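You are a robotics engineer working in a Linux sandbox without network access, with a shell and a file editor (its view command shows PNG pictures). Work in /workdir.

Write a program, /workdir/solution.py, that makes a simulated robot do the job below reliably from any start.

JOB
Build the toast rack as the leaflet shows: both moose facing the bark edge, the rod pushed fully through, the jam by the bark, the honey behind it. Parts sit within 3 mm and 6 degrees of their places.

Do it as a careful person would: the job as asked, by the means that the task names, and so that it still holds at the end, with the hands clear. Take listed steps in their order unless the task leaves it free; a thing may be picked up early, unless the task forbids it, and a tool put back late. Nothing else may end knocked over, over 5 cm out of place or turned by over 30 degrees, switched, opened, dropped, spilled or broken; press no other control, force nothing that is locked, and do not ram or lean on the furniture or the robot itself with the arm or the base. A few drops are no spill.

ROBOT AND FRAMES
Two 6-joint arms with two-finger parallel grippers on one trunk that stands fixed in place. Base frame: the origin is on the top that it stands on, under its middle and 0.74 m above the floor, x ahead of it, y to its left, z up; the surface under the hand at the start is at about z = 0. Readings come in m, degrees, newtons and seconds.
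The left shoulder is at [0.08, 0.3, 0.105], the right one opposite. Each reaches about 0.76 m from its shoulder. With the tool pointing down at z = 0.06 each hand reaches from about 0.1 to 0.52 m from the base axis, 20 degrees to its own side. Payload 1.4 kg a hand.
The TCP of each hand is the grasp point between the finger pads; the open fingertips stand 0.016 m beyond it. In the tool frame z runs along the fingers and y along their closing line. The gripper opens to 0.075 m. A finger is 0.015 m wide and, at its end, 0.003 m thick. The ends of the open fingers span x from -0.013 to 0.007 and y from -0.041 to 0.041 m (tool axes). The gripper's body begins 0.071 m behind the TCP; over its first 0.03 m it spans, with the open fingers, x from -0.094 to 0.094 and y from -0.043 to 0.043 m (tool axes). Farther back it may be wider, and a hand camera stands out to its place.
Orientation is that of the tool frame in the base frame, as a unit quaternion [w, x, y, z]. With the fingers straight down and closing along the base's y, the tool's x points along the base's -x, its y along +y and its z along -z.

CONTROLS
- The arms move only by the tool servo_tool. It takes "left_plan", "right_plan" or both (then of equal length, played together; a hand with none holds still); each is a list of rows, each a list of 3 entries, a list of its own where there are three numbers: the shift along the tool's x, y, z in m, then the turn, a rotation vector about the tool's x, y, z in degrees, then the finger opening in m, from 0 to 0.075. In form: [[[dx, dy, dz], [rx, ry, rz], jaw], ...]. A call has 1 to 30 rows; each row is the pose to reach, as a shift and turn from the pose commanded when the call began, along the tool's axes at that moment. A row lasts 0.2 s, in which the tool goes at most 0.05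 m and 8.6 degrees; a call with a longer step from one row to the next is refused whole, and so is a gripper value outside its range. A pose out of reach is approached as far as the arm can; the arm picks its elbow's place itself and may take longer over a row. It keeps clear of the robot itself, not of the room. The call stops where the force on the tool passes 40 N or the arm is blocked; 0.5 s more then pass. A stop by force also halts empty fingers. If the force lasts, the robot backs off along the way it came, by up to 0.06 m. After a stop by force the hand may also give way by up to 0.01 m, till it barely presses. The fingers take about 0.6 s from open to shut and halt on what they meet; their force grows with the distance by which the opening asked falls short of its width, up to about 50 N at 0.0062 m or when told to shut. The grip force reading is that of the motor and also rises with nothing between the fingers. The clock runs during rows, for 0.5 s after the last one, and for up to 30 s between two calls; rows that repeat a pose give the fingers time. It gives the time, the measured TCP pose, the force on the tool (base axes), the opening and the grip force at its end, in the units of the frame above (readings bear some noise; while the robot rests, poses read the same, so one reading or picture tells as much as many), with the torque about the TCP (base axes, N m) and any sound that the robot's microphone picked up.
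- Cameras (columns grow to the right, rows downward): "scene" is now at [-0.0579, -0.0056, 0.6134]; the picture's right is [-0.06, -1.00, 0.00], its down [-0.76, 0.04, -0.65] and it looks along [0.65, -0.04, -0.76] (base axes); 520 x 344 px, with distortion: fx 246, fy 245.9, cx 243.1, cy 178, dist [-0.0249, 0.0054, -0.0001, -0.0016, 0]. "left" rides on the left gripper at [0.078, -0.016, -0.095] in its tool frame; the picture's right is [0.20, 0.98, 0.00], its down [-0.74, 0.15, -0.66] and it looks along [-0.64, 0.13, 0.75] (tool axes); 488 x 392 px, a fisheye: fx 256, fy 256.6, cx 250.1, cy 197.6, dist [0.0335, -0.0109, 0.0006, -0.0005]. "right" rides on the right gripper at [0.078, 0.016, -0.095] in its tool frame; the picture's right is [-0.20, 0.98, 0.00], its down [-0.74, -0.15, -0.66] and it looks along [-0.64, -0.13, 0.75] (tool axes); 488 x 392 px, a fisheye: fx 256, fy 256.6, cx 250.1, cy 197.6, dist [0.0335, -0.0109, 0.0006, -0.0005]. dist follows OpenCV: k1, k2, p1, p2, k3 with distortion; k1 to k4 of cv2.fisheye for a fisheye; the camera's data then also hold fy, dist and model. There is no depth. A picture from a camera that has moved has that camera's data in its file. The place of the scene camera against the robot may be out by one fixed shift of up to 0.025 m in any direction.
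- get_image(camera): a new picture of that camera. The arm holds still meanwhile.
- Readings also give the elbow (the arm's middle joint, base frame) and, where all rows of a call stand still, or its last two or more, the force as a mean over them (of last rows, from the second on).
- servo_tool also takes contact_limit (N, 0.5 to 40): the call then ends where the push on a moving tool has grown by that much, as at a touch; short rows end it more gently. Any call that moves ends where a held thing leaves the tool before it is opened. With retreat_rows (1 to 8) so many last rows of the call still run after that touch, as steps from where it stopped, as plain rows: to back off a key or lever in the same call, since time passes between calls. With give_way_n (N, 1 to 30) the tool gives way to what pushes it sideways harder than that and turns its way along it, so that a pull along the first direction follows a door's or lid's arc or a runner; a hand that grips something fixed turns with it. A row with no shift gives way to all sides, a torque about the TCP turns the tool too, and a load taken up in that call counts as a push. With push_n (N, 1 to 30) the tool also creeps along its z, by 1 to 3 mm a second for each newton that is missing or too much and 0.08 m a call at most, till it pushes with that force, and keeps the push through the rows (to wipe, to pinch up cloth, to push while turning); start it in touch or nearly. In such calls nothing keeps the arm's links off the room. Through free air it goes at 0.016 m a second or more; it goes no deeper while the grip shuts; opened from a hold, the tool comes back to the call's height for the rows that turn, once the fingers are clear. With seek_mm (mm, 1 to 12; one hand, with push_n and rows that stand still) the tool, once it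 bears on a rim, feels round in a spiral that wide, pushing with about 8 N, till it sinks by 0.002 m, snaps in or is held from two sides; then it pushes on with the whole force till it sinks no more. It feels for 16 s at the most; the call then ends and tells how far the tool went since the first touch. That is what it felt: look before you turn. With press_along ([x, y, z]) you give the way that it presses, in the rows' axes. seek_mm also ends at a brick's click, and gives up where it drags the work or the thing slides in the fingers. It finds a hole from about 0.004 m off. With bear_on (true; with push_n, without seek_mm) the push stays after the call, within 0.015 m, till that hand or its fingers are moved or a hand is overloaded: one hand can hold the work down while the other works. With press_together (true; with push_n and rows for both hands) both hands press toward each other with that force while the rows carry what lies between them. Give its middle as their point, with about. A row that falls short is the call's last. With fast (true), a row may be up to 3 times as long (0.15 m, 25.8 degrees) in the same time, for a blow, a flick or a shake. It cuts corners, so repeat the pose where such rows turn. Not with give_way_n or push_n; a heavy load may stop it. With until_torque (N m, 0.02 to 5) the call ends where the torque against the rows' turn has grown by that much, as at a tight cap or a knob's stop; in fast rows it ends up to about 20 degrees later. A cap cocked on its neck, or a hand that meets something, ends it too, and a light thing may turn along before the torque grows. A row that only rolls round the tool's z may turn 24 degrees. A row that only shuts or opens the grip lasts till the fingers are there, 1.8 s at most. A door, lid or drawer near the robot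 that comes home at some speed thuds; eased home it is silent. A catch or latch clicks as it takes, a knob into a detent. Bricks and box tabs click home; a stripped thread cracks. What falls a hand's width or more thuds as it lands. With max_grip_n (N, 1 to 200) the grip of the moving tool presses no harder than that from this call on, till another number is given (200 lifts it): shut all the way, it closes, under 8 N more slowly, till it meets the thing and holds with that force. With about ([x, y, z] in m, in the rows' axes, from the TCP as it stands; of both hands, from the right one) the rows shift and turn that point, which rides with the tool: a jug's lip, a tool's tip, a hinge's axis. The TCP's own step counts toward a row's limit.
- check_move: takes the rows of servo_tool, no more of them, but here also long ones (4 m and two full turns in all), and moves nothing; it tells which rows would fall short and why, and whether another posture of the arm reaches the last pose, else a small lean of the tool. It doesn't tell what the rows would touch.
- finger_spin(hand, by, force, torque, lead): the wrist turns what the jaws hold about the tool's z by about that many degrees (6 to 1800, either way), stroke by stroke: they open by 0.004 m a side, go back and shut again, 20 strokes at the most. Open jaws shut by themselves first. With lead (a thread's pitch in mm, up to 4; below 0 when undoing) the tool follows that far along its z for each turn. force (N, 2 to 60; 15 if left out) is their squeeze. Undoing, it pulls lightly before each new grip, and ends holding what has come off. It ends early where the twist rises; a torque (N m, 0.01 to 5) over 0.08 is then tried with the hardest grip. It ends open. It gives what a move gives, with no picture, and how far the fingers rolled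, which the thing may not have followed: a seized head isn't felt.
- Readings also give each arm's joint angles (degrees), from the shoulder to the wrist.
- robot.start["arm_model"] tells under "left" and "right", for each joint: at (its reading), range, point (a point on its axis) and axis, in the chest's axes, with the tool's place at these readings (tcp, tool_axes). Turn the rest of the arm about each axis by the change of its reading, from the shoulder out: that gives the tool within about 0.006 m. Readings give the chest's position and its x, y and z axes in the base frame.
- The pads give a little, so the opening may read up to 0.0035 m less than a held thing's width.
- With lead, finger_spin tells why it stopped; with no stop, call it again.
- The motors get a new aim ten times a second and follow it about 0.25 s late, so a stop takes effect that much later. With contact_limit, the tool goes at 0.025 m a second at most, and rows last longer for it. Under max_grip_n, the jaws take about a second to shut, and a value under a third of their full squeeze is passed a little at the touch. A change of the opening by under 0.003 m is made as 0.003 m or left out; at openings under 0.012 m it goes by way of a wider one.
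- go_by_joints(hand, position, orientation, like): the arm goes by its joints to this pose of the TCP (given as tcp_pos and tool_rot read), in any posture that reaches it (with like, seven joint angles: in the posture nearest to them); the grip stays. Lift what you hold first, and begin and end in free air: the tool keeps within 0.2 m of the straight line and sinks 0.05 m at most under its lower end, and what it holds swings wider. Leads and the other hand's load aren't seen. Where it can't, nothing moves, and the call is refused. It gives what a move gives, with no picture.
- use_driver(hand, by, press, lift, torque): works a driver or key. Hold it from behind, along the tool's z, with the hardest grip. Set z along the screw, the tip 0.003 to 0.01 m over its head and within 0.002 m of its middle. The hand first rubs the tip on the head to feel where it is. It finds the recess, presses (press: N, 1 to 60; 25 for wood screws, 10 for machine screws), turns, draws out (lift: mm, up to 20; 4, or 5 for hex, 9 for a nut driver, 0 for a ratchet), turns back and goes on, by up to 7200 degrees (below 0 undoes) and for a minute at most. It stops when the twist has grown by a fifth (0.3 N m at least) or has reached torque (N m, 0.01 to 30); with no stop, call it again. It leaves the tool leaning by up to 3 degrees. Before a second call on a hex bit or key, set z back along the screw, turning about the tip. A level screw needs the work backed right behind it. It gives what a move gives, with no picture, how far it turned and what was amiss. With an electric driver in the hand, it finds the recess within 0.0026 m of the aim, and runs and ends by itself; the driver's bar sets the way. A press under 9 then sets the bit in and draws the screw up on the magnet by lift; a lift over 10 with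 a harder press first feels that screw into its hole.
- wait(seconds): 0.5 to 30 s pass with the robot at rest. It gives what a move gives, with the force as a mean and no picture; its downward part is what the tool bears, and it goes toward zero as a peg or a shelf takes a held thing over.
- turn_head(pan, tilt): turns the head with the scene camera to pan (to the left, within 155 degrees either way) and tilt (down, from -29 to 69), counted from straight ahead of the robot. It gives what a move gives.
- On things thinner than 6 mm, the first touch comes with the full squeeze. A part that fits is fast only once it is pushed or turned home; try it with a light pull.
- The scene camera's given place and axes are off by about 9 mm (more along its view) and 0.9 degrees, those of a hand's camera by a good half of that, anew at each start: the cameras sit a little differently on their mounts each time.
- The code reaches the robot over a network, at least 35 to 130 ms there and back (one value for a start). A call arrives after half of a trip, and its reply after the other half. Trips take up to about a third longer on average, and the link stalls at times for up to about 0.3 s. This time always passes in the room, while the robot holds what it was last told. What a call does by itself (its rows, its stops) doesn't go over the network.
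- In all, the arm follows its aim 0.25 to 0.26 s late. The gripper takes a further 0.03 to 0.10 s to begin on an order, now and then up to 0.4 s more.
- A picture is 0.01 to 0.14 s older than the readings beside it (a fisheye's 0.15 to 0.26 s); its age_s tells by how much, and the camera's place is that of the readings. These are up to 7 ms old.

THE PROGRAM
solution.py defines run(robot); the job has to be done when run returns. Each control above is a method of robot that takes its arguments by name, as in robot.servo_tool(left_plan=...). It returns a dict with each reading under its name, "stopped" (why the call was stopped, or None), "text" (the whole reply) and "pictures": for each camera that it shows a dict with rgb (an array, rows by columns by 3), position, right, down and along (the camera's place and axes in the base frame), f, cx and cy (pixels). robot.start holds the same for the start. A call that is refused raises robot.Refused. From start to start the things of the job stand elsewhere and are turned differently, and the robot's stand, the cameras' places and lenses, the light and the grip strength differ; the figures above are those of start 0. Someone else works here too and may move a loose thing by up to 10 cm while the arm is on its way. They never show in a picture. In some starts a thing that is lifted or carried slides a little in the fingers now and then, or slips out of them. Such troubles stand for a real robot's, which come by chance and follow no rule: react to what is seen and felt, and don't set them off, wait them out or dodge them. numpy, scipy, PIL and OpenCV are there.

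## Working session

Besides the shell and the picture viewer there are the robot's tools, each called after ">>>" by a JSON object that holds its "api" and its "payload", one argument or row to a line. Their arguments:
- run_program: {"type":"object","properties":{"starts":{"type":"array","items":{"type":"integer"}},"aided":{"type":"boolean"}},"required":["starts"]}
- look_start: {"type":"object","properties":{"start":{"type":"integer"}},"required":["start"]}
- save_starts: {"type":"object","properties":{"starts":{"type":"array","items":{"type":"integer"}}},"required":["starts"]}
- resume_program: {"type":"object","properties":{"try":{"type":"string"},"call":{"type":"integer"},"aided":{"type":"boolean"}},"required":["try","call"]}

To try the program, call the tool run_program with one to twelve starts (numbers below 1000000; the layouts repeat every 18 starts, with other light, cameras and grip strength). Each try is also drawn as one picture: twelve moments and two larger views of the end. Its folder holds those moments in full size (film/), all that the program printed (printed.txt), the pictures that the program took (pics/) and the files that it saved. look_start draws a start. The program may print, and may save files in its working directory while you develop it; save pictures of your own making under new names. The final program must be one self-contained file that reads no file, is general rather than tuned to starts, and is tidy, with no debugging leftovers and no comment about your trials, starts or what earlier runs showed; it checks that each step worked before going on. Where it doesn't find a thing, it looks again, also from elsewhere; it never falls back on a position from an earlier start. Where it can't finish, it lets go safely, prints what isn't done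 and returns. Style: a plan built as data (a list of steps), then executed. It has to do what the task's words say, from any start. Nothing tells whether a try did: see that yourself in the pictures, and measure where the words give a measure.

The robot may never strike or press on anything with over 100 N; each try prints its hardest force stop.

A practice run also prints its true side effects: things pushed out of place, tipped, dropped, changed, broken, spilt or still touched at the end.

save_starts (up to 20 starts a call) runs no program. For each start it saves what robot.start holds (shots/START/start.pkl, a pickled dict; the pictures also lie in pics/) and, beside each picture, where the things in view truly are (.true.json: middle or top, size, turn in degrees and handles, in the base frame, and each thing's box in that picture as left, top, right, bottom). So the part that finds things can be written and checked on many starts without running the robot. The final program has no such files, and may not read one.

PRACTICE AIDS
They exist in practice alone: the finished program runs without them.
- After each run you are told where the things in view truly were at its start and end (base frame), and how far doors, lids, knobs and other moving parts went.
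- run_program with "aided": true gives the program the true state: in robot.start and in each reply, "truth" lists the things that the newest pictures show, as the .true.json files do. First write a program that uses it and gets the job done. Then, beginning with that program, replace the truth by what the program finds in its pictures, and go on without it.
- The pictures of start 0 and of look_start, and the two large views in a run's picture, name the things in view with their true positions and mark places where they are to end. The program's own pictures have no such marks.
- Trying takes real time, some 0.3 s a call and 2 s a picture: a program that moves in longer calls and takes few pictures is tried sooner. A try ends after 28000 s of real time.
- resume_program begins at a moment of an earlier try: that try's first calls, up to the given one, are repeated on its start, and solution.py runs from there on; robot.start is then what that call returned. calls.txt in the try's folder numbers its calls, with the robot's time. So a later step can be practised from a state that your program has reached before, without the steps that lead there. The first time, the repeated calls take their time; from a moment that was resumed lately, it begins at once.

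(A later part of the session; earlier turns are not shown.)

```bash
cd /workdir && cat src/e_find.py src/f_move.py
```

```text
# ---------------------------------------------------------------- searching

GRID = 3.0

# Where a part may be, the doubt about that in the axes of a pose in its frame, and a bonus for a likely place.
Guess = namedtuple("Guess", "place sigma bonus about", defaults=(0.0, np.eye(4)))


def sweep(belief, pictures, parts, attitudes, centre, extent):
    """Tries a group of shapes in each attitude all over a patch of the table; gives the best pose of each, best first."""
    margin = max(norm(apply(local, shape.corners), axis=1).max() for shape, local in parts) + 2 * GRID
    rim, half = int(margin / GRID), (np.broadcast_to(extent, 2) / GRID).astype(int)
    xs, ys = (centre[k] + GRID * np.arange(-half[k] - rim, half[k] + rim + 1) for k in (0, 1))
    floor = np.stack(np.meshgrid(xs, ys, [0.0], indexing="ij"), -1)[:, :, 0]
    scores = np.zeros((len(attitudes), *(2 * half + 1)), np.float32)
    rng = np.random.default_rng(0)
    for picture in pictures:
        camera = belief.camera(picture)
        back, eye = inv(camera), camera[:3, 3] - (*centre[:2], 0)
        ground, layers = apply(back, floor).astype(np.float32), {}
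        logs = np.where(picture.clear[..., None], cv2.GaussianBlur(picture.logs, (0, 0), 0.8), np.nan)
        maps = [logs @ mix for mix in TONES]

        def window(tone, cell):
            if (tone, cell[2]) not in layers:
                layers[tone, cell[2]] = sample(maps[tone], picture.project(ground + np.float32(back[:3, 2] * cell[2] * GRID)))
            return layers[tone, cell[2]][rim + cell[0]:, rim + cell[1]:][:scores.shape[1], :scores.shape[2]]

        for score, attitude in zip(scores, attitudes):
            for shape, local in parts:
                pose = attitude @ local
                outline = shape.outline(apply(inv(pose), [eye])[0])
                outline = subset(outline, rng.permutation(len(outline.points))[:max(35, 120 // len(parts))])
                inner, outer = (np.round(apply(pose, outline.points + outline.outward * depth) / GRID).astype(int)
                                for depth in (-GRID, GRID))
                for tone, a, b in zip(outline.tones, inner, outer):
                    score += np.fmin(np.fmax(window(tone, a) - window(tone, b), 0), 1) / len(inner) / len(parts)
    found = []
    for score, attitude in zip(scores, attitudes):
        i, j = np.unravel_index(score.argmax(), score.shape)
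        found.append((score[i, j], shift(xs[rim + i], ys[rim + j]) @ attitude))
    return sorted(found, key=lambda entry: -entry[0])


def likeness(belief, picture, shape, but=()):
    """At half size: how like a shape's colour the picture is where no known thing explains that, and how far known things are."""
    camera = belief.camera(picture)
    logs, clear = picture.logs[::2, ::2], picture.clear[::2, ::2] > 0
    rays = picture.rays(np.stack(np.indices(clear.shape)[::-1], -1) * 2.0) @ camera[:3, :3].T
    depths, alike = (column.reshape(clear.shape) for column in belief.sight(camera[:3, 3], rays.reshape(-1, 3), {shape.colour}, but))
    ground = camera[:3, 3] - rays * camera[2, 3] / np.minimum(rays[..., 2:], -1e-3)
    table = clear & (depths > 1000) & (np.abs(ground[..., 0] - 310) < 220) & (np.abs(ground[..., 1] - camera[1, 3]) < 450)
    tones = (logs - np.median(logs[table if table.sum() > 300 else clear], 0)) @ TONES.T
    like = tones[..., shape.colour] - (1.2 if isinstance(shape, Jar) else 0.75)
    if shape.colour != GREEN:
        like = np.minimum(like, 0.6 - tones[..., GREEN])
    return np.clip(like / 0.4, -1, 1).astype(np.float32) * (clear & ~alike), depths.astype(np.float32)


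def coloured_spots(belief, pictures, shape):
    """Places on the table where a shape's colour shows, the largest first."""
    spots = []
    for picture in pictures:
        like, camera = likeness(belief, picture, shape)[0], belief.camera(picture)
        _, _, stats, middles = cv2.connectedComponentsWithStats((cv2.blur(like, (2, 2)) > 0.2).astype(np.uint8))
        for area, middle in zip(stats[1:, cv2.CC_STAT_AREA] * 4, middles[1:] * 2):
            ray = camera[:3, :3] @ picture.rays(middle)
            length = (25 - camera[2, 3]) / min(ray[2], -0.01)
            if 0 < length < 650:
                spots.append((area * (length / picture.focal[0]) ** 2, camera[:3, 3] + ray * length))
    places = []
    for area, place in sorted(spots, key=lambda spot: -spot[0]):
        if area > 40 and 80 < place[0] < 560 and all(norm(place - other) > 35 for other in places):
            places.append(place)
    return places


def jar_guesses(belief, pictures, name, near):
    """Likely places of a jar that stands, leans or lies near a point."""
    standing = [shift(z=24.5 + z) for z in (0, 10, BLOCK_HEIGHT - WELL_DEPTH, BLOCK_HEIGHT)]
    leaning = [shift(z=z) @ turn("z", yaw) @ turn("x", 18) for yaw in range(0, 360, 30) for z in (30, 50)]
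    lying = [shift(z=21.5 + z) @ turn("z", yaw) @ turn("x", 90) for yaw in range(0, 360, 15) for z in (0, 10, 30)]
    for attitudes, degrees, bonus in ((standing, (1, 1), 0.04), (leaning, (5, 5), 0), (lying, (1.5, 6), 0)):
        for _, guess in sweep(belief, pictures, [(JARS[name], np.eye(4))], attitudes, near, 45)[:2]:
            yield Guess(Place(None, guess), spread(2.5, (*degrees, 0.1)), bonus)


def lid_contrast(belief, pictures, name):
    """How much more like a lid the believed top of a jar looks than its foot."""
    seam, pose, contrasts = JARS[name].seam, belief.pose(name), []
    bands = np.array([np.insert(RING * 21, 2, z, 1) for z in (20.5, -20.5)])
    for picture in pictures:
        camera = belief.camera(picture)
        ways, pixels = apply(pose, bands) - camera[:3, 3], picture.project(apply(inv(camera) @ pose, bands))
        depths = belief.sight(camera[:3, 3], unit(ways).reshape(-1, 3), set(), but=[name])[0].reshape(2, -1)
        facing = ((unit(ways) @ pose[:3, :2]) * RING).sum(-1) < -0.3
        shown = (facing & (depths > norm(ways, axis=-1)) & picture.within(picture.clear, pixels)).all(0)
        lid, foot = picture.tone(seam.tones[:len(RING)], pixels)
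        contrasts += list((foot - lid)[shown] * seam.outward[0, 2])
    return np.median(contrasts or [0])


def pose_score(belief, pictures, name):
    """A function that tells how well poses of a part cover its colour and follow its edges in the pictures."""
    shape, flat = PARTS[name], isinstance(PARTS[name], Prism)
    core = core_of(shape)
    rim, ways = (np.insert(column, 1, 0, 1) for column in along(shape.polygon, 9.0)) if flat else (core, core * 0 + (0, 0, 1))
    scenes = [(picture, belief.camera(picture), *likeness(belief, picture, shape, but=[name])) for picture in pictures]

    def score(poses, blur):
        total = np.zeros(len(poses))
        for picture, camera, like, depths in scenes:
            seen = (inv(camera) @ poses).astype(np.float32)
            across = seen[:, None, :3, 1] if flat else unit(seen[:, None, :3, 3])
            outward = np.cross(across, np.float32(ways) @ seen[:, :3, :3].swapaxes(1, 2)) * (3.5 if flat else 8)
            edge, middle = (apply(seen, points).astype(np.float32) for points in (rim, core))
            tone = np.where(picture.clear, cv2.GaussianBlur(picture.logs @ TONES[shape.colour], (0, 0), blur * 1.5), np.nan)
            inner, *outer = (sample(tone, picture.project(edge + outward * side)) for side in ((-1, 1) if flat else (0, -1, 1)))
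            contrast = np.nan_to_num(np.clip(inner - np.max(outer, 0), -0.3, 0.8))
            cover = sample(cv2.GaussianBlur(np.maximum(like, 0.4 * like), (0, 0), blur), picture.project(middle) / 2)
            shown = lambda points: sample(depths, picture.project(points) / 2) > norm(points, axis=-1) - 4
            facing = np.abs((unit(seen[:, :3, 3]) * seen[:, :3, 1 if flat else 2]).sum(1))
            weight = 0.85 * facing + 0.15 if flat else np.sqrt(np.maximum(1 - facing ** 2, 0))
            total += ((cover * shown(middle)).mean(1) / 4 + (contrast * shown(edge)).mean(1)) * weight / len(scenes)
        return total
    return score


def core_of(shape):
    """Points that fill the middle plane of a panel, or lie along the axis of a round part."""
    core = np.mgrid[-39:40:7, :1, -11:120:7].reshape(3, -1).T if isinstance(shape, Prism) else np.outer(np.arange(-21, 170, 5), (0, 0, 1))
    return core[shape.distance(core) < -1]


def climb(score, poses, shape, sigma, about):
    """Improves the best of many poses by ever smaller random steps about a point; gives the best that differ, with their scores."""
    rng, core = np.random.default_rng(0), core_of(shape)
    scores = np.concatenate([score(some, 2.5) for some in np.array_split(poses, len(poses) // 2000 + 1)])
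    for step, count in zip(np.geomspace(1, 0.08, 18), np.linspace(60, 12, 18).astype(int)):
        twists = rng.normal(size=(count, 24, 6)) * sigma * step * (np.arange(24) > 0)[:, None]
        trials = poses[np.argsort(-scores)[:count], None] @ about @ from_twist(twists.reshape(-1, 6)).reshape(count, 24, 4, 4) @ inv(about)
        scores = score(trials.reshape(-1, 4, 4), max(2.5 * step, 0.6)).reshape(count, -1)
        poses, scores = trials[np.arange(count), scores.argmax(1)], scores.max(1)
    found = []
    for k in np.argsort(-scores):
        if all(norm(apply(poses[k], core)[:, None] - apply(other, core), axis=-1).min(1).max() > 8 for _, other in found):
            found.append((scores[k], poses[k]))
    return found[:2]


def free_search(belief, suits, shape, near):
    """Poses of a panel or the rod near a point that score well and cut through nothing: lying, upright or any way."""
    rng, count = np.random.default_rng(0), 16000
    cells = np.moveaxis(np.mgrid[-200:200:4, -200:200:4, -20:160:4], 0, -1) + near * (1, 1, 0)
    room, core = belief.distance(cells), core_of(shape)
    centre, found = shift(*core.mean(0)), []

    def score(poses, blur):
        index = np.clip(np.round((apply(poses, core) - cells[0, 0, 0]) / 4).astype(int), 0, np.subtract(room.shape, 1))
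        return suits(poses, blur) + np.clip((room[tuple(np.moveaxis(index, -1, 0))] + 1) / 6, -1, 0).mean(1)

    for attitude, degrees, heights in ((turn("x", 90), 4, (3, 40)), (frame(belief.pose("block")[:3, :3]), 10, (30, 90)), (np.eye(4), 90, (10, 80))):
        places = near * (1, 1, 0) + rng.uniform((-45, -45, heights[0]), (45, 45, heights[1]), (count, 3))
        spins = turn("y", rng.uniform(0, 360, count)) @ turn("z", rng.choice((0, 180), count))
        poses = frame(origin=places) @ attitude @ from_twist(rng.normal(size=(count, 6)) * spread(0, degrees)) @ spins @ inv(centre)
        found += climb(score, poses, shape, spread(7, 12), centre)
    return sorted(found, key=lambda entry: -entry[0])[:4]


def flat_guesses(belief, pictures, name, near):
    """Likely places of a panel or the rod near a point: loose, or in a hole, where a panel may lean."""
    shape, suits = PARTS[name], pose_score(belief, pictures, name)
    found = free_search(belief, suits, shape, near)
    if shape is ROD:
        found += [(score, pose @ shift(z=ROD_LENGTH) @ turn("x", 180)) for score, pose in found]
        holes = [rod_at(depth) for depth in range(20, 175, 8)]
    else:
        holes = [Place(parent, hole @ turn("z", flip) @ turn("x", lean)) for flip in (0, 180) for lean in (0, -4, 4, -8, 8)
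                 for parent, row in (("block", SLOTS), *((board, SEATS) for board in PACKING)) for hole in row]
    for score, pose in found:
        yield Guess(Place(None, pose), spread(2.5, (3, 3, 0.1 if shape is ROD else 3)), (score - found[0][0]) / 2)
    poses = np.array([belief.pose(hole.parent) @ hole.local for hole in holes])
    scores = suits(poses, 1.0) * (norm((apply(poses, [shape.middle])[:, 0] - near)[:, :2], axis=1) < 90)
    for k in np.argsort(-scores)[:4]:
        if scores[k] > max(0.7 * found[0][0], 0):
            yield Guess(holes[k], spread((0.7, 0.7, 4), (1, 1, 0.5)) if shape is ROD else spread((0.7, 0.7, 1), (2, 1, 0.5)), 0.04)


def held_guesses(belief, pictures, name):
    """Likely places of a part in a hand: as it was, or slid and swung between the fingers."""
    shape, hand, local = PARTS[name], belief.things[name].parent, belief.things[name].local
    yield Guess(Place(hand, local), spread((4, 0.4, 4), (0.4, 6, 0.4)), 0.05, inv(local))
    others = turn("y", np.arange(-90, 91, 20)) @ local
    if name not in JARS:
        x, z, angle = np.random.default_rng(0).uniform((-90, -90, -150), (90, 90, 150), (40000, 3)).T
        others = shift(z=8) @ turn("y", angle) @ shift(x, 0, z - 8) @ local
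        others = belief.pose(hand) @ others[shape.distance(apply(inv(others), [(0, 0, 8)])[:, 0]) < 6]
        found = climb(pose_score(belief, pictures, name), others, shape, spread((4, 0, 4), (0, 7, 0)), frame(local[:3, :3].T, shape.middle))
        others = [inv(belief.pose(hand)) @ pose for _, pose in found]
    for other in others:
        yield Guess(Place(hand, other), spread((4, 0.4, 4), (0.4, 6, 0.4)), 0.0, inv(other))


# ---------------------------------------------------------------- moving

def hand_balls(hand, gap):
    """Centres and radii of balls that stand for a hand; the fingers are points on their surface."""
    elbow, knee, tip, pad, heel, far = FINGER
    lines = [[FINGER_ROOT[1], elbow, knee, tip, (-9, 2.6, 15), (-26, 7.4, -12), (-50, 24.5, -53), FINGER_ROOT[3]],
             [FINGER_ROOT[0], (7, 1, -12), pad, heel, far, FINGER_ROOT[2]],
             [(-1, 2.6, 15), (-4, 7.4, -12), (-12, 24.5, -53)], [(-15, 7.4, -12), (-31, 24.5, -53)]]
    finger = np.concatenate([[tip, pad, heel]] + [along(line, 7.0, closed=False)[0] for line in lines]) + (0, gap / 2, 0)
    balls = [(*point * (1, side, 1), 0) for point in finger for side in (1, -1)]
    balls += [(x, y, -85, 19) for x in (-7, -31, -55, -79) for y in (-36, -12, 12, 36)]
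    balls += [(-44, 0, z, 32) for z in (-120, -145, -170)]
    side = 1 if hand == "right" else -1
    balls += [(96, 19 * side, -116, 25)] + [(x, 0.15 * (x + 44) * side, -127, 9) for x in (0, 20, 40, 60)]
    return np.array(balls)


def arm_balls(arm, joints):
    """Balls for the forearm and wrist, and balls for the upper arm and its foot."""
    links = arm.links(joints)
    foot, shoulder, elbow, wrist, knuckle = (link[..., :3, 3] for link in links[:5])

    def chain(a, b, count, radius):
        centres = np.moveaxis(np.linspace(a, b, count), 0, -2)
        return np.concatenate([centres, np.full(centres.shape[:-1] + (1,), radius)], -1)
    return (np.concatenate([chain(elbow, wrist, 8, 38), chain(wrist, knuckle, 3, 42)], -2),
            np.concatenate([chain(foot, shoulder, 4, 48), chain(shoulder, elbow, 8, 38)], -2))


def other_hand(hand):
    return HANDS[1 - HANDS.index(hand)]


def coarse(balls):
    """All true balls and the fingertips, but only some of the other points."""
    radii = balls[..., 3].reshape(-1, balls.shape[-2])[0]
    return balls[..., (radii > 0) | (np.arange(len(radii)) % 9 == 0) | (np.arange(len(radii)) < 2), :]


def gap_between(balls, others):
    lengths = norm(balls[..., :, None, :3] - others[..., None, :, :3], axis=-1)
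    return (lengths - balls[..., :, None, 3] - others[..., None, :, 3]).min((-1, -2))


class Motion:
    """Moves the hands to true poses, around what is believed to stand on the table."""

    HEAD_POST = np.array([(-20 - z / 15, 0, z, 45) for z in range(0, 600, 40)])

    def __init__(self, robot):
        self.robot = robot
        self.arms = {hand: Arm(robot.start, hand) for hand in HANDS}
        self.belief = Belief(self.arms)
        self.asked = {hand: OPEN for hand in HANDS}
        self.held = {hand: None for hand in HANDS}
        self.parked = {hand: False for hand in HANDS}
        self.gap, self.mount, self.last_seen, self.stroke = {}, {}, {}, []
        self.missing, self.fence = {"block", *PACKING, *JARS}, None
        self.rng = np.random.default_rng(0)
        self.read(robot.start)
        for hand in HANDS:
            self.mount[hand] = inv(self.arms[hand].pose(self.belief.joints[hand])) @ camera_pose(robot.start["pictures"][hand])
            self.belief.put(hand + " camera", hand, self.mount[hand], spread((3.5, 3.5, 6), 0.4))

    @property
    def floor(self):
        """The height that the hands stay above while the places of some things are not known."""
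        heights = [170 if name not in PARTS else PARTS[name].corners[:, 2].max() + 50 if PARTS[name] in LINE_UP else 90 for name in self.missing]
        return max(heights, default=0.0)

    def lose(self, name):
        self.missing.add(name)
        self.last_seen[name] = self.belief.middle(name)
        self.belief.forget(name)

    def read(self, reply):
        self.reply, self.joints, self.moved = reply, {}, True
        for hand in HANDS:
            pose = frame(Rotation.from_quat(np.roll(reply[hand + "_tool_rot"], -1)).as_matrix(),
                         np.array(reply[hand + "_tcp_pos"]) * 1000)
            self.joints[hand], self.gap[hand] = self.arms[hand].joints(pose), reply[hand + "_finger_gap"] * 1000
        self.present()
        for hand, name in self.held.items():
            if name and self.gap[hand] < 2.5:
                self.held[hand] = None
                if self.belief.things[name].parent == hand:
                    self.lose(name)
                raise Trouble(f"the {name} slipped out of the {hand} hand")

    def present(self):
        """Brings the belief back to the newest readings."""
        for hand in HANDS:
            self.belief.note_joints(hand, self.joints[hand])

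    def picture(self, hand):
        data = self.robot.get_image(camera=hand)["pictures"][hand]
        self.joints[hand] = self.arms[hand].joints(camera_pose(data) @ inv(self.mount[hand]))
        self.present()
        return Picture(data, hand, self.joints, self.gap)

    def leeway(self, hand, joints):
        """Degrees that the motors have left at true joint angles."""
        return self.arms[hand].leeway(joints - self.belief.joint_error(hand, joints))

    def short_of_fence(self, points):
        """How far points are before a fence that leans back like the leaflet, and comes nearer where other work stands."""
        if self.fence is None:
            return np.inf
        x = self.fence[0] - np.clip(self.fence[1] - points[..., 1] - 340, 0, 120)
        return (x + points[..., 2] * 0.6 - points[..., 0]) * 0.85

    def clearance(self, hand, joints, gap=None, but=(), stances=None, floor=0.0, berth=10.0):
        """Least distance of arm, hand and load from all else at each of the joint angles; stances are the other arm's."""
        arm, held, other = self.arms[hand], self.held[hand], other_hand(hand)
        local = hand_balls(hand, self.gap[hand] if gap is None else gap)
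        if held and held not in but:
            load = self.belief.things[held]
            local = np.r_[local, np.insert(apply(load.local, load.shape.cloud), 3, 0, 1)]
        centres = apply(arm.pose(joints), local[:, :3])
        tool = np.concatenate([centres, np.broadcast_to(local[:, 3:], centres.shape[:-1] + (1,))], -1)
        fore, upper = arm_balls(arm, joints)
        balls = np.concatenate([tool, fore], -2)
        room = np.minimum(balls[..., 2] - floor, self.short_of_fence(balls)) - balls[..., 3]
        for _, shape, back in self.belief.solids(but=[held, *but]):
            points = apply(back, balls[..., :3])
            near = (np.abs(points - shape.middle) - np.ptp(shape.corners, axis=0) / 2).max(-1) < balls[..., 3] + 30
            room[near] = np.minimum(room[near], shape.distance(points[near]) - balls[near, 3])
        fixed, theirs = self.HEAD_POST, coarse(hand_balls(other, self.gap[other]))
        for stance in [self.belief.true_joints(other), *self.stroke] if stances is None else stances:
            placed = np.c_[apply(self.arms[other].pose(stance), theirs[:, :3]), theirs[:, 3]]
            fixed = np.concatenate([placed, *arm_balls(self.arms[other], stance), fixed])
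        return np.minimum.reduce([room.min(-1), gap_between(coarse(balls), fixed) - berth, gap_between(coarse(tool), upper),
                                  np.full(len(room), 30.0)])

    def travelled(self, hand, joints):
        """Millimetres that the hand sweeps from each of the joint angles to the next."""
        return norm(np.diff(apply(self.arms[hand].pose(joints), [(0, 0, 60), (100, 0, -120), (-90, 0, -90)]), axis=0), axis=-1).max(-1)

    def route(self, hand, goal, berth):
        """Joint angles from here to the goal that keep clear of everything, and the berth more of the other arm; or None."""
        arm, ends = self.arms[hand], np.array([self.belief.true_joints(hand), goal])
        places, rooms = arm.pose(ends)[:, :3, 3], {floor: self.clearance(hand, ends, floor=floor, berth=berth) for floor in (0.0, self.floor)}

        def clear(joints):
            away = norm(arm.pose(joints)[:, None, :3, 3] - places, axis=-1)
            return np.all([self.clearance(hand, joints, floor=floor, berth=berth) >= np.minimum((room + 0.25 * away).min(1), 16) - 1.5
                           for floor, room in rooms.items()], 0)

        def leg(a, b):
            return np.linspace(a, b, int(self.travelled(hand, np.linspace(a, b, 5)).sum() / 9) + 2)

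        if clear(leg(*ends)).all():
            return leg(*ends)
        for width in (1.0, 1.5, 2.0):
            nodes = [ends[0] + (ends[1] - ends[0]) * self.rng.random((150, 1))
                     + width * self.rng.normal((0, -10, -3, -12, 0, 0), (8, 9, 10, 14, 12, 15), (150, 6))]
            for pose in arm.pose(ends):
                sideways = self.rng.normal(0, 45, (50, 3)) + (0, 0, 45)
                sideways -= np.outer(sideways @ pose[:3, 1], pose[:3, 1])
                nodes.append(arm.joints(frame(origin=sideways) @ pose @ turn("y", self.rng.normal(0, 10 * width, 50))))
            nodes = np.concatenate(nodes)
            nodes = nodes[self.leeway(hand, nodes) > 2]
            nodes = np.r_[ends, nodes[clear(nodes)]]
            costs = norm((nodes[:, None] - nodes) * (1.5, 1.5, 1.2, 0.8, 0.6, 0.4), axis=-1) ** 1.3 + 25
            legs = {}
            while len(legs) < 120:
                _, before = dijkstra(costs, indices=1, return_predecessors=True)
                order = [0]
                while order[-1] > 1 or len(order) == 1:
                    order.append(before[order[-1]])
                if order[-1] < 0:
                    break
                for pair in zip(order, order[1:]):
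                    if pair not in legs:
                        legs[pair] = leg(*nodes[list(pair)])
                        if not clear(legs[pair]).all():
                            costs[pair] = costs[pair[::-1]] = np.inf
                            break
                else:
                    return np.concatenate([ends[:1]] + [legs[pair][1:] for pair in zip(order, order[1:])])
        return None

    def follow(self, hand, joints, **options):
        """Plays true joint angles, one to a row; tells whether all of them were played."""
        arm, self.parked[hand] = self.arms[hand], False
        read = joints - self.belief.joint_error(hand, joints - self.belief.joint_error(hand, joints))
        poses, last = arm.pose(read), arm.pose(self.joints[hand])
        for first in range(0, len(poses), 30):
            twists = to_twist(inv(last) @ poses[first:first + 30])
            rows = [[list(twist[:3] / 1000), list(np.degrees(twist[3:])), self.asked[hand] / 1000] for twist in twists]
            self.read(self.robot.servo_tool(**{hand + "_plan": rows}, **options))
            last = poses[first:first + 30][-1]
            if self.reply["stopped"] or any("out of reach" in key for key in self.reply):
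                return False
        return True

    def paced(self, hand, joints, speeds):
        """Spreads rows along a path for the given speeds in millimetres a second, easing in and out."""
        lengths = self.travelled(hand, joints)
        turns = np.degrees(norm(to_twist(inv(self.arms[hand].pose(joints[:-1])) @ self.arms[hand].pose(joints[1:]))[:, 3:], axis=1))
        clock = np.r_[0, np.cumsum(np.maximum(lengths / (0.2 * speeds), turns / 7) + 1e-6)]
        count = int(clock[-1]) + 1
        ticks = np.r_[0.4, np.arange(1, count), count - 0.3, count] * clock[-1] / count
        return np.stack([np.interp(ticks, clock, column) for column in joints.T], -1)

    def slide(self, hand, *goals, speed=60.0, **options):
        """Goes straight from pose to pose."""
        arm, poses = self.arms[hand], [self.belief.pose(hand)]
        for goal in goals:
            start, twist = poses[-1], to_twist(inv(poses[-1]) @ goal)
            poses += list(start @ from_twist(np.linspace(0, 1, int(norm(twist / spread(8, 4))) + 2)[1:, None] * twist))
        joints = arm.joints(np.array(poses))
        if self.leeway(hand, joints[-1]) < -10:
            raise NoWay(f"the {hand} arm cannot reach that far")
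        return self.follow(hand, self.paced(hand, joints, speed), **options)

    def travel(self, hand, goal, gap=None):
        """Goes to a pose by a clear route, slowly where things are near; the fingers narrow before it or widen after it."""
        target = self.arms[hand].joints(goal)
        if gap is not None and gap < self.asked[hand]:
            self.set_gap(hand, gap)
        for berth in (60, 20, 90) if self.leeway(hand, target) > 0 else ():
            joints = self.route(hand, target, berth)
            if joints is None:
                continue
            speeds = np.clip(self.clearance(hand, joints[1:]) * 7, 50, 150 if self.held[hand] else 210)
            if self.follow(hand, self.paced(hand, joints, speeds)):
                if gap is not None and gap > self.asked[hand]:
                    self.set_gap(hand, gap)
                return
            if self.reply["stopped"]:
                raise Trouble(f"the {hand} hand met something on its way")
        raise NoWay(f"the {hand} hand found no clear way")

    def seek(self, hand, way, width):
        """Presses along a direction and feels round until what is held sinks in."""
        still = [[[0, 0, 0], [0, 0, 0], self.asked[hand] / 1000]] * 2
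        press_along = list(way @ self.belief.pose(hand)[:3, :3])
        self.read(self.robot.servo_tool(**{hand + "_plan": still}, push_n=6, seek_mm=width, press_along=press_along))

    def set_gap(self, hand, gap, **options):
        self.asked[hand] = gap
        self.read(self.robot.servo_tool(**{hand + "_plan": [[[0, 0, 0], [0, 0, 0], gap / 1000]] * 2}, **options))
```

```bash
cd /workdir && cat src/z_dev.py x0.py x3.py show.py t8.py e0.py
```

```text
# ================================================================ DEV ONLY
import pickle as _pk, time as _time, traceback as _tb, zlib as _z
np.set_printoptions(precision=1, suppress=True, linewidth=200)
FORCE_CORNER = 0; DROPS = {}; UNTIL = None
_LOG = []; _EV = []; _JOB = []; _T0 = _time.process_time(); _ARM = []
class _Rec:
    def __init__(s, robot): s._r = robot; s.start = robot.start; s.Refused = robot.Refused; _LOG.append(('start', {}, robot.start))
    def __getattr__(s, name):
        def call(**k):
            r = getattr(s._r, name)(**k); _LOG.append((name, k, r))
            if r.get('stopped') or any('out of reach' in a for a in r): note('STOP', (r.get('stopped') or '')[15:75], [a for a in r if 'reach' in a])
            return r
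        return call
def note(*a):
    t = ' '.join(str(np.round(x, 2)) if isinstance(x, float) else str(x) for x in a); _EV.append(dict(kind='note', n=len(_LOG) - 1, text=t))
_print = print
def print(*a): note(*a); _print(len(_LOG) - 1, *a)
say = print
_pi = Picture.__init__
def _pinit(s, *a): _pi(s, *a); s.n = len(_LOG) - 1
Picture.__init__ = _pinit
_fo = fit_outline; _last = {}
def fit_outline(picture, shape, pose, cov, visible, guess=None):
    f = _fo(picture, shape, pose, cov, visible, guess); now = pose @ from_twist(f.twist)
    o = visible(picture.outline(shape, now), f.twist); d = dict(fit=tuple(f), pose=now, maha=f.twist @ np.linalg.solve(cov, f.twist), sd=np.sqrt(np.diag(cov)))
    if len(o.points):
        px, n = picture.trace(o, now); off, found = picture.edges(px, n, o.tones, 2.0); d.update(px=px.astype('f4'), off=off.astype('f4'), found=found)
    _last.clear(); _last.update(d); return f
_ob = Belief.observe
def _observe(s, picture, name, *a, **k):
    ok = _ob(s, picture, name, *a, **k); _EV.append(dict(_last, kind='fit', n=len(_LOG) - 1, pic=picture.n, hand=picture.hand, name=name, ok=ok, joints=picture.joints, gap=picture.gaps, trial=s is not _JOB[0].belief,
        poses={t: s.pose(t) for t in [name, *HANDS]})); return ok
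Belief.observe = _observe
def _state(j):
    b = j.belief; shapes = {id(v): k for k, v in globals().items() if isinstance(v, Solid)}
    th = {n: (t.parent, t.local, n if n in JARS else shapes.get(id(t.shape)), t.rows) for n, t in b.things.items()}
    keep = {k: v for k, v in j.__dict__.items() if k not in ('robot', 'arms', 'belief', 'album', 'reply', 'rng', 'grip')}
    g = getattr(j, 'grip', None)
    return _pk.loads(_pk.dumps(dict(things=th, cov=b.cov, errors=b.errors, joints=b.joints, attrs=keep, grip=g and (*g[:4], g.place and tuple(g.place)), start={k: _START[0][k] for k in ('arm_model', 'chest position')})))
def _dump(j, tag): _pk.dump(_state(j), open(f'cp_{tag}_{len(_LOG) - 1}.pkl', 'wb'))
_fl = Finder.fit_loose
def _fit_loose(j, name, near):
    cv = j.close_views; pictures = cv(near, 3, distance=(200, 380)); j.close_views = lambda *a, **k: pictures
    e = dict(kind='loose', n=len(_LOG) - 1, name=name, near=near, pics=[(p.n, p.hand, p.joints, p.gaps) for p in pictures]); del j.close_views; e['state'] = _state(j); _EV.append(e)
    j.close_views = lambda *a, **k: pictures
    try: e['ok'] = _fl(j, name, near)
    finally: del j.close_views
    e['pose'] = j.belief.pose(name) if e['ok'] else None
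    note('loose', name, near, e['ok'], *([j.belief.middle(name), e['pose'][:3, 1], e['pose'][:3, 2], j.belief.things[name].parent] if e['ok'] else [])); return e['ok']
Finder.fit_loose = _fit_loose
def _save():
    job = _JOB[0] if _JOB else None
    state = dict(errors=job.belief.errors, poses={t: job.belief.pose(t) for t in job.belief.things}) if job else {}
    _pk.dump(dict(log=_LOG, ev=_EV, state=state), open('log.pkl', 'wb')); _print('cpu', round(_time.process_time() - _T0), 'calls', len(_LOG), 'time', round(max(e[2].get('time', 0) for e in _LOG)))
_START = []; _bi = Builder.__init__
def _binit(j, robot):
    _JOB.append(j)
    if '_CP' not in globals(): _START.append(robot.start); return _bi(j, robot)
    S = _pk.loads(_CP); _START.append(S['start']); j.stroke = []; j.last_seen = {}; j.missing = set(); j.calibrated = set(HANDS); j.surveyed = set(HANDS); S['attrs'].pop('floor', 0)
    j.__dict__.update(S['attrs']); j.robot = robot; j.album = deque(maxlen=20); j.rng = np.random.default_rng(0)
    g = S.get('grip'); j.misgrips = deque(maxlen=6); j.grip = g and Grip(*g[:3], g[3] if len(g) > 4 else 32.0, g[-1] and Place(*g[-1]))
    j.arms = {h: Arm(S['start'], h) for h in HANDS}; b = j.belief = Belief(j.arms); b.cov, b.errors, b.joints = S['cov'], S['errors'], S['joints']
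    b.things = {n: Thing(p, l, JARS.get(s) or globals().get(s or ''), r) for n, (p, l, s, r) in S['things'].items()}; j.missing |= PARTS.keys() - b.things.keys(); j.moved = True; j.rest()
Builder.__init__ = _binit
class _Halt(Exception): pass
def _wrap(number, step):
    def action(j, *a):
        n = len(_LOG); _ARM[:] = [number]; step.action(j, *a)
        if len(_LOG) > n: _dump(j, f'step{number}')
        if number == UNTIL: raise _Halt
    return step._replace(action=action)
PLAN = [_wrap(*e) for e in enumerate(PLAN)]
_lw = Handler.lower; _lowered = []
def _lower(j, hand, place, aside, corner):
    name = j.held[hand]
    if FORCE_CORNER and name not in JARS and not corner: corner = j.free_corner(hand, place, 0)
    _lw(j, hand, place, aside, corner)
Handler.lower = _lower
_rec = Builder.recover
def _recover(j, t): _dump(j, 'trouble'); _rec(j, t)
Builder.recover = _recover
_fw = Motion.follow
def _follow(j, hand, joints, **options):
    """DROPS: step number -> share of the carry after which the fingers let go."""
    import sys
    if j.held[hand] and _ARM and _ARM[0] in DROPS and sys._getframe(1).f_code.co_name == 'travel':
        k = max(1, int(len(joints) * DROPS.pop(_ARM[0]))); name, j.held[hand] = j.held[hand], None
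        _fw(j, hand, joints[:k]); j.set_gap(hand, j.gap[hand] + 14); j.robot.wait(seconds=1.0); j.set_gap(hand, 0.0); j.held[hand] = name; say('DROP', name, j.belief.middle(name)); j.read(j.reply)
    return _fw(j, hand, joints, **options)
Motion.follow = _follow
_run = run
def run(robot):
    try: (globals().get('experiment') or _run)(_Rec(robot))
    except _Halt: pass
    except Exception: _print(_tb.format_exc()[-1500:])
    finally: _save()

FORCE_CORNER=1
def experiment(robot):
    r=np.random.default_rng(int(robot.start['pictures']['left']['rgb'].sum()))
    for k in r.choice(np.arange(2,9),3,replace=False): DROPS[int(k)]=r.uniform(.15,.95)
    for k in (9,11,12): DROPS[k]=r.uniform(.15,.95)
    _run(robot)
"""show.py RUN [list A B] | [pics n1 n2 ..] """
import sys,pickle,numpy as np,cv2,glob
np.set_printoptions(precision=1,suppress=True,linewidth=220)
def load(run): return pickle.load(open(glob.glob(f'/workdir/runs/{run}*/log.pkl' if 'start' not in run else f'/workdir/runs/{run}/log.pkl')[0],'rb'))
def listing(D,a=0,b=10**9,only=None):
    for e in D['ev']:
        if a<=e['n']<=b:
            if e['kind']=='note': print(e['n'],'#',e['text'])
            elif e['kind']=='fit' and only!='notes' and not (only=='bad' and e['ok']): f=e['fit']; print(e['n'],f"p{e['pic']}",e['hand'][0],e['name'],'ok' if e['ok'] else 'NO',f[2],f"{f[3]:.2f} m{e['maha']:.0f}",f[0]*[1,1,1,57.3,57.3,57.3])
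def image(D,n,s=1.5,crop=None,marks=True):
    p=list(D['log'][n][2]['pictures'].values())[0]; im=(255*(p['rgb'][:,:,::-1]/255.)**0.7).astype(np.uint8); im=cv2.resize(im,None,fx=s,fy=s,interpolation=cv2.INTER_CUBIC)
    last={}
    for e in D['ev']:
        if e['kind']=='fit' and e['pic']==n and 'px' in e: last[e['name']]=e
    for e in last.values() if marks else []:
        for x,o,f in zip(e['px'],e['off'],e['found']):
            c=((0,255,0) if e['ok'] else (0,255,255)) if f and abs(o)<.9 else (0,0,255)
            cv2.circle(im,tuple(np.round((x+.5)*s-.5).astype(int).tolist()),1 if s>2 else 0,c,-1 if s>2 else 2)
    im=np.ascontiguousarray(im[::-1,::-1])
    if crop: im=np.ascontiguousarray(im[int(crop[1]*s):int(crop[3]*s),int(crop[0]*s):int(crop[2]*s)])
    cv2.putText(im,str(n),(5,22),0,0.7,(0,255,255),2); return im
def sheet(ims,cols,out='/workdir/v/a.png'):
    ims=list(ims)
    while len(ims)%cols: ims.append(ims[0]*0)
    cv2.imwrite(out,np.vstack([np.hstack(ims[r*cols:r*cols+cols]) for r in range(len(ims)//cols)]))
def allpics(D,a=0,b=10**9): return [i for i,e in enumerate(D['log']) if e[0]=='get_image' and a<=i<=b]
if __name__=='__main__':
    D=load(sys.argv[1]); m=sys.argv[2]; a=[int(x) for x in sys.argv[3:]]
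    if m in('list','notes','bad'): listing(D,*a,only=m)
    elif m=='range': ids=allpics(D,*a); c=3 if len(ids)<=6 else 4 if len(ids)<=12 else 5; sheet([image(D,n,{3:1.2,4:.9,5:.75}[c]) for n in ids],c)
    elif m=='pics': c=min(len(a),2 if len(a)<=4 else 3); sheet([image(D,n,{1:2.5,2:1.7,3:1.2}[c]) for n in a],c)
def state(D):
    S=D['state']; print({k:(tuple(np.round(v[:3,3]).astype(int).tolist()),round(float(np.degrees(np.arctan2(v[1,0],v[0,0]))),1)) for k,v in S['poses'].items() if 'b' in k or k in('jam','honey')})
    with np.printoptions(precision=2): print(np.hstack([S['errors']['left'],S['errors']['right']])); print({h:v*[1,1,1,57.3,57.3,57.3] for h,v in S['mounts'].items()})
"""offline whole job with a kinematic fake and perfect sight"""
from fake import *
import lib
NOTES=[]
lib.note=lambda *a:NOTES.append(a); lib.FORCE_CORNER=0
Belief.observe=lambda s,*a,**k:1.0
Motion.picture=lambda s,h:type('P',(),dict(hand=h,joints=dict(s.joints)))()
Finder.fit_best=lambda *a:True
def make(n):
    f=Fake(n); j=Builder(f); furnish(j,n); j.calibrated=set(HANDS); j.surveyed=set(HANDS); j.missing=set(); j.fence=j.belief.pose('leaflet')[:2,3]+(60,0)
    og=Handler.grasp
    W=j.W={h:0 for h in HANDS}; f.width=lambda h:W[h]/1000
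    def grasp(name,grip): W[grip.hand]=grip.width-.7; og(j,name,grip)
    def release(hand): Handler.release(j,hand); W[hand]=0
    j.grasp=grasp; j.release=release
    for h in HANDS: j.rise(h)
    return j
if __name__=='__main__':
  for n in map(int,sys.argv[1:]):
    t=time.process_time(); j=make(n); NOTES.clear()
    try:
        for step in PLAN:
            if step.arguments and step.arguments[0] in JARS and step.arguments[0] not in j.belief.things: continue
            if step.action is Builder.inspect and not JARS.keys()<=j.belief.things.keys(): continue
            step.action(j,*step.arguments)
    except Trouble as e: print('TROUBLE',step.words,e)
    print(n,f'cpu {time.process_time()-t:.0f} rows {j.robot.rows}',' '.join(f"{a[3][0]}{a[2]:.2f}"+('' if a[7]=='block' else '*' if a[7] else '!') for a in NOTES if a[0]=='take'),flush=True)
def sub(f,a,b):
    s=open('src/'+f).read(); assert s.count(a)==1,(f,a,s.count(a)); open('src/'+f,'w').write(s.replace(a,b))
def between(f,a,b,new):
    s=open('src/'+f).read(); i=s.index(a); k=s.index(b,i) if b else len(s); open('src/'+f,'w').write(s[:i]+new+s[k:])
```

```bash
cd /workdir && ls runs/025_start67 | head -50 | tr '\n' ' '; python show.py 025_start67 notes | awk '$1>=300' | cut -c1-150 | head -120
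```

```text
calls.txt cp_step0_47.pkl cp_step10_568.pkl cp_step11_727.pkl cp_step12_753.pkl cp_step13_766.pkl cp_step14_768.pkl cp_step1_335.pkl cp_step1_351.pkl cp_step1_367.pkl cp_step1_383.pkl cp_step1_399.pkl cp_step1_415.pkl cp_step1_431.pkl cp_step1_447.pkl cp_step1_463.pkl cp_step1_490.pkl cp_step1_506.pkl cp_step1_522.pkl cp_step1_86.pkl cp_step2_115.pkl cp_step3_142.pkl cp_step4_174.pkl cp_step5_194.pkl cp_step6_223.pkl cp_step7_254.pkl cp_step8_308.pkl cp_step9_552.pkl cp_trouble_329.pkl cp_trouble_345.pkl cp_trouble_361.pkl cp_trouble_377.pkl cp_trouble_393.pkl cp_trouble_409.pkl cp_trouble_425.pkl cp_trouble_441.pkl cp_trouble_457.pkl cp_trouble_484.pkl cp_trouble_500.pkl cp_trouble_516.pkl cp_trouble_637.pkl cp_trouble_688.pkl film film.png log.pkl pics printed.txt solution.py 300 # hover 0 0 [-0.5 -0.9 -0.2 -0.2  0.3 -0.1]
303 # hover 0 0 [-0.2 -0.5 -0.9 -0.1 -0.1  0.1]
304 # down 13.82 [1.3, 1.4, 6.3]
304 # height 0.18
308 # placed second moose ['second moose'] [-0.1  0.1  0.6 -0.2 -0.1  0.2]
308 # take rod 0.95 right [ -0.   -5.8 -12.6] [0.  1.  0.3] 18.0 block
312 # before ['rod']
315 # at ['rod'] [ 0.1 -1.7  0.4 -0.1  0.2  0.4]
318 # at ['rod'] [-1.   0.3  0.3  0.1 -0.1  0.1]
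319 # shut 17.6
329 # helper ['rod']
329 # Setback at 'thread the rod through the panels': the block did not show
345 # helper ['rod']
345 # Setback at 'thread the rod through the panels': the block did not show
361 # helper ['rod']
361 # Setback at 'thread the rod through the panels': the block did not show
377 # helper ['rod']
377 # Setback at 'thread the rod through the panels': the block did not show
393 # helper ['rod']
393 # Setback at 'thread the rod through the panels': the block did not show
409 # helper ['rod']
409 # Setback at 'thread the rod through the panels': the block did not show
425 # helper ['rod']
425 # Setback at 'thread the rod through the panels': the block did not show
441 # helper ['rod']
441 # Setback at 'thread the rod through the panels': the block did not show
457 # helper ['rod']
457 # Setback at 'thread the rod through the panels': the block did not show
476 # helper ['block', 'rod', 'block', 'rod']
479 # rod [ 0.2 -0.2 -1.1 -0.3 -0.1 -0.2]
483 # rod 20 6.29 [3.5, -5.8, 0.3]
484 # Setback at 'thread the rod through the panels': the rod caught on a panel
500 # helper ['rod']
500 # Setback at 'thread the rod through the panels': the block did not show
516 # helper ['rod']
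516 # Setback at 'thread the rod through the panels': the block did not show
532 # helper ['block', 'rod']
535 # rod [-1.2  0.3 -0.1 -0.3 -0.1 -0.1]
539 # rod 20 19.97 [1.6, -0.3, -0.4]
542 # rod 50 51.58 [-0.2, -0.8, 0.6]
545 # rod 82 81.59 [-0.6, -1.2, -1.5]
548 # rod 115 113.14 [1.6, -0.8, -0.1]
552 # left ['rod'] [  0.8  -0.  -59.   -0.   -0.3   0. ]
560 # push 6.0 [ 0.9 -1.   4. ]
565 # pushed ['rod'] [-0.7  0.5  0.3 -0.3 -0.3 -0. ]
568 # pushed ['rod', 'block'] [-0.6  0.5  0.3 -0.3 -0.3 -0. ]
568 # take jam 0.79 left [ 0.  0. 20.] [ 0.  0. -1.] 42.6 block
573 # before ['jam']
576 # at ['jam'] [ 0.1 -1.6 -0.3  0.3 -0.1  0.1]
579 # at ['jam'] [ 0.4 -0.5 -0.   0.2 -0.1 -0. ]
580 # shut 41.0
584 # way in ['block', 'jam']
587 # hover 0 0 [-0.1  0.9 -0.5  0.1 -0.1 -0.3]
588 # STOP 7 (left hand): the force on the tool changed by as much as w []
588 # down 1.84 [0.1, 1.4, -0.8]
589 # height 8.84
600 # second opinion True [-0.5 -0.3 -0.5  0.4 -1.6  0.2]
604 # way in ['block', 'jam']
607 # hover 0 0 [ 0.4  1.7 -0.2  0.1 -0.8  0.2]
610 # hover 0 0 [-0.5  0.4 -1.1 -0.   0.4 -0.2]
611 # STOP 7 (left hand): the force on the tool changed by as much as w []
611 # down 1.81 [0.2, 2.0, 1.3]
612 # STOP 2 (left hand): it sank and bears again, or is held from two  []
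612 # height 4.01
616 # placed jam [] [ 0.  0.  0.  0. -0.  0.]
637 # loose jam [257.7  85.   45.2] True [259.4  90.5  49.6] [-0.  -1.   0.3] [0.2 0.3 0.9] None
637 # Setback at 'set the jam into the well by the bark': the jam does not stand right
639 # take jam 0.79 left [ 0.  0. 20.] [-0. -0. -1.] 42.6 block
644 # before ['jam']
647 # at ['jam'] [-1.4 -0.8 -0.9 -0.2 -0.4 -0.1]
648 # shut 41.2
652 # way in ['block', 'jam']
655 # hover 0 0 [-1.2 -0.2  0.6 -0.5  0.3 -0. ]
658 # hover 0 0 [ 0.4  0.9 -0.3  0.2 -0.1  0.1]
659 # STOP 7 (left hand): the force on the tool changed by as much as w []
659 # down 3.13 [0.6, 0.6, 1.2]
660 # STOP 4 (left hand): the force on the tool changed by as much as w []
660 # onward [ 1.9 -0.4 11.   0.9 -0.5 -0.2] [-1.9, 0.4, -2.3]
661 # height 8.9
672 # second opinion True [ 1.   2.  -1.2 -1.6  1.   0.1]
676 # way in ['block', 'jam']
679 # hover 0 0 [ 0.9  0.6 -0.9 -0.5  0.3 -0.1]
680 # STOP 7 (left hand): the force on the tool changed by as much as w []
680 # down 2.75 [-0.7, 1.0, -0.1]
681 # STOP 2 (left hand): it sank and bears again, or is held from two  []
681 # height 2.94
685 # placed jam [] [ 0.  0.  0. -0.  0.  0.]
688 # Setback at 'set the jam into the well by the bark': the jam does not stand right
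690 # take jam 0.79 left [ 0.  0. 20.] [-0.  0. -1.] 42.6 block
695 # before ['jam']
698 # at [] [ 2.6  2.5  1.  -1.2  0.8 -0.1]
708 # before ['jam']
711 # at ['jam'] [-1.6  0.5 -0.9 -0.1  0.2 -0. ]
712 # shut 41.8
716 # way in ['block', 'jam']
719 # hover 0 0 [ 0.4  1.2 -0.4  0.5  0.   0.3]
722 # hover 0 0 [ 0.3  0.2  0.1  0.2  0.1 -0.1]
723 # down 15.94 [-0.8, 2.2, 3.2]
723 # height -1.94
727 # placed jam ['jam'] [-0.5 -0.4 -1.5 -1.3  0.5  0. ]
727 # take honey 0.8 left [ 0.  0. 20.] [ 0.  0. -1.] 42.6 block
731 # before ['honey']
734 # at ['honey'] [-0.  -0.8 -1.7  0.2  0.1 -0.1]
735 # shut 41.5
739 # way in ['block', 'honey']
742 # hover 0 0 [ 0.6 -2.2 -2.3  0.2  0.1 -0.2]
745 # hover 0 0 [ 1.2 -0.6  0.5 -0.2 -0.1 -0.2]
748 # hover 0 0 [-0.1  0.2 -0.  -0.2  0.  -0.2]
749 # down 13.51 [0.0, -0.1, -0.8]
749 # height 0.49
753 # placed honey ['honey'] [-0.3  0.3 -1.9 -2.5  0.8  0.1]
766 # inspect {'first moose': 4, 'second moose': 4, 'tall fir': 4, 'first small fir': 4, 'second small fir': 4, 'first medium fir': 3, 'second medium 
768 # The toast rack is built.
```

```bash
cd /workdir && python show.py 025_start67 list 319 335 | cut -c1-110; python show.py 025_start67 range 319 335
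```

```text
319 # shut 17.6
323 p323 r block NO 0 0.00 m0 [0. 0. 0. 0. 0. 0.]
323 p323 r rod ok 84 0.93 m1 [-0.   0.6  0.6  2.5 -0.1 -0. ]
323 p323 r second moose NO 0 0.00 m0 [0. 0. 0. 0. 0. 0.]
323 p323 r tall fir NO 0 0.00 m0 [0. 0. 0. 0. 0. 0.]
323 p323 r first small fir NO 0 0.00 m0 [0. 0. 0. 0. 0. 0.]
323 p323 r first medium fir NO 0 0.00 m0 [0. 0. 0. 0. 0. 0.]
323 p323 r second medium fir NO 0 0.00 m0 [0. 0. 0. 0. 0. 0.]
326 p326 r block NO 0 0.00 m0 [0. 0. 0. 0. 0. 0.]
326 p326 r rod ok 80 0.94 m0 [ 0.   0.  -0.   0.1 -0.  -0. ]
326 p326 r second moose NO 0 0.00 m0 [0. 0. 0. 0. 0. 0.]
326 p326 r tall fir NO 0 0.00 m0 [0. 0. 0. 0. 0. 0.]
326 p326 r first small fir NO 0 0.00 m0 [0. 0. 0. 0. 0. 0.]
326 p326 r first medium fir NO 0 0.00 m0 [0. 0. 0. 0. 0. 0.]
326 p326 r second medium fir NO 0 0.00 m0 [0. 0. 0. 0. 0. 0.]
329 p329 l block NO 14 0.47 m2 [-0.3 -0.2 -1.9 -0.1  0.2  0.1]
329 p329 l rod ok 103 0.84 m9 [-2.7  1.1 -0.5 -2.9 -0.3  0.2]
329 p329 l first moose NO 0 0.00 m0 [0. 0. 0. 0. 0. 0.]
329 p329 l second moose ok 101 0.92 m4 [ 0.6  1.2 -0.9 -0.   0.2  0.1]
329 p329 l tall fir ok 75 0.88 m3 [-0.2  0.2 -1.   0.1 -0.1 -0. ]
329 p329 l first small fir ok 73 0.78 m2 [-0.1  0.2  0.2  0.1  0.   0.1]
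329 p329 l second small fir NO 12 1.00 m0 [-0.   0.   0.2  0.  -0.   0. ]
329 p329 l first medium fir NO 63 0.63 m1 [-0.1 -0.1  0.3 -0.  -0.   0. ]
329 p329 l second medium fir ok 41 0.95 m1 [ 0.  -0.  -0.2 -0.   0.  -0. ]
329 # helper ['rod']
329 # Setback at 'thread the rod through the panels': the block did not show
335 p335 l block ok 136 0.99 m1 [-0.2 -0.7  0.8 -0.2  0.1  0.1]
```

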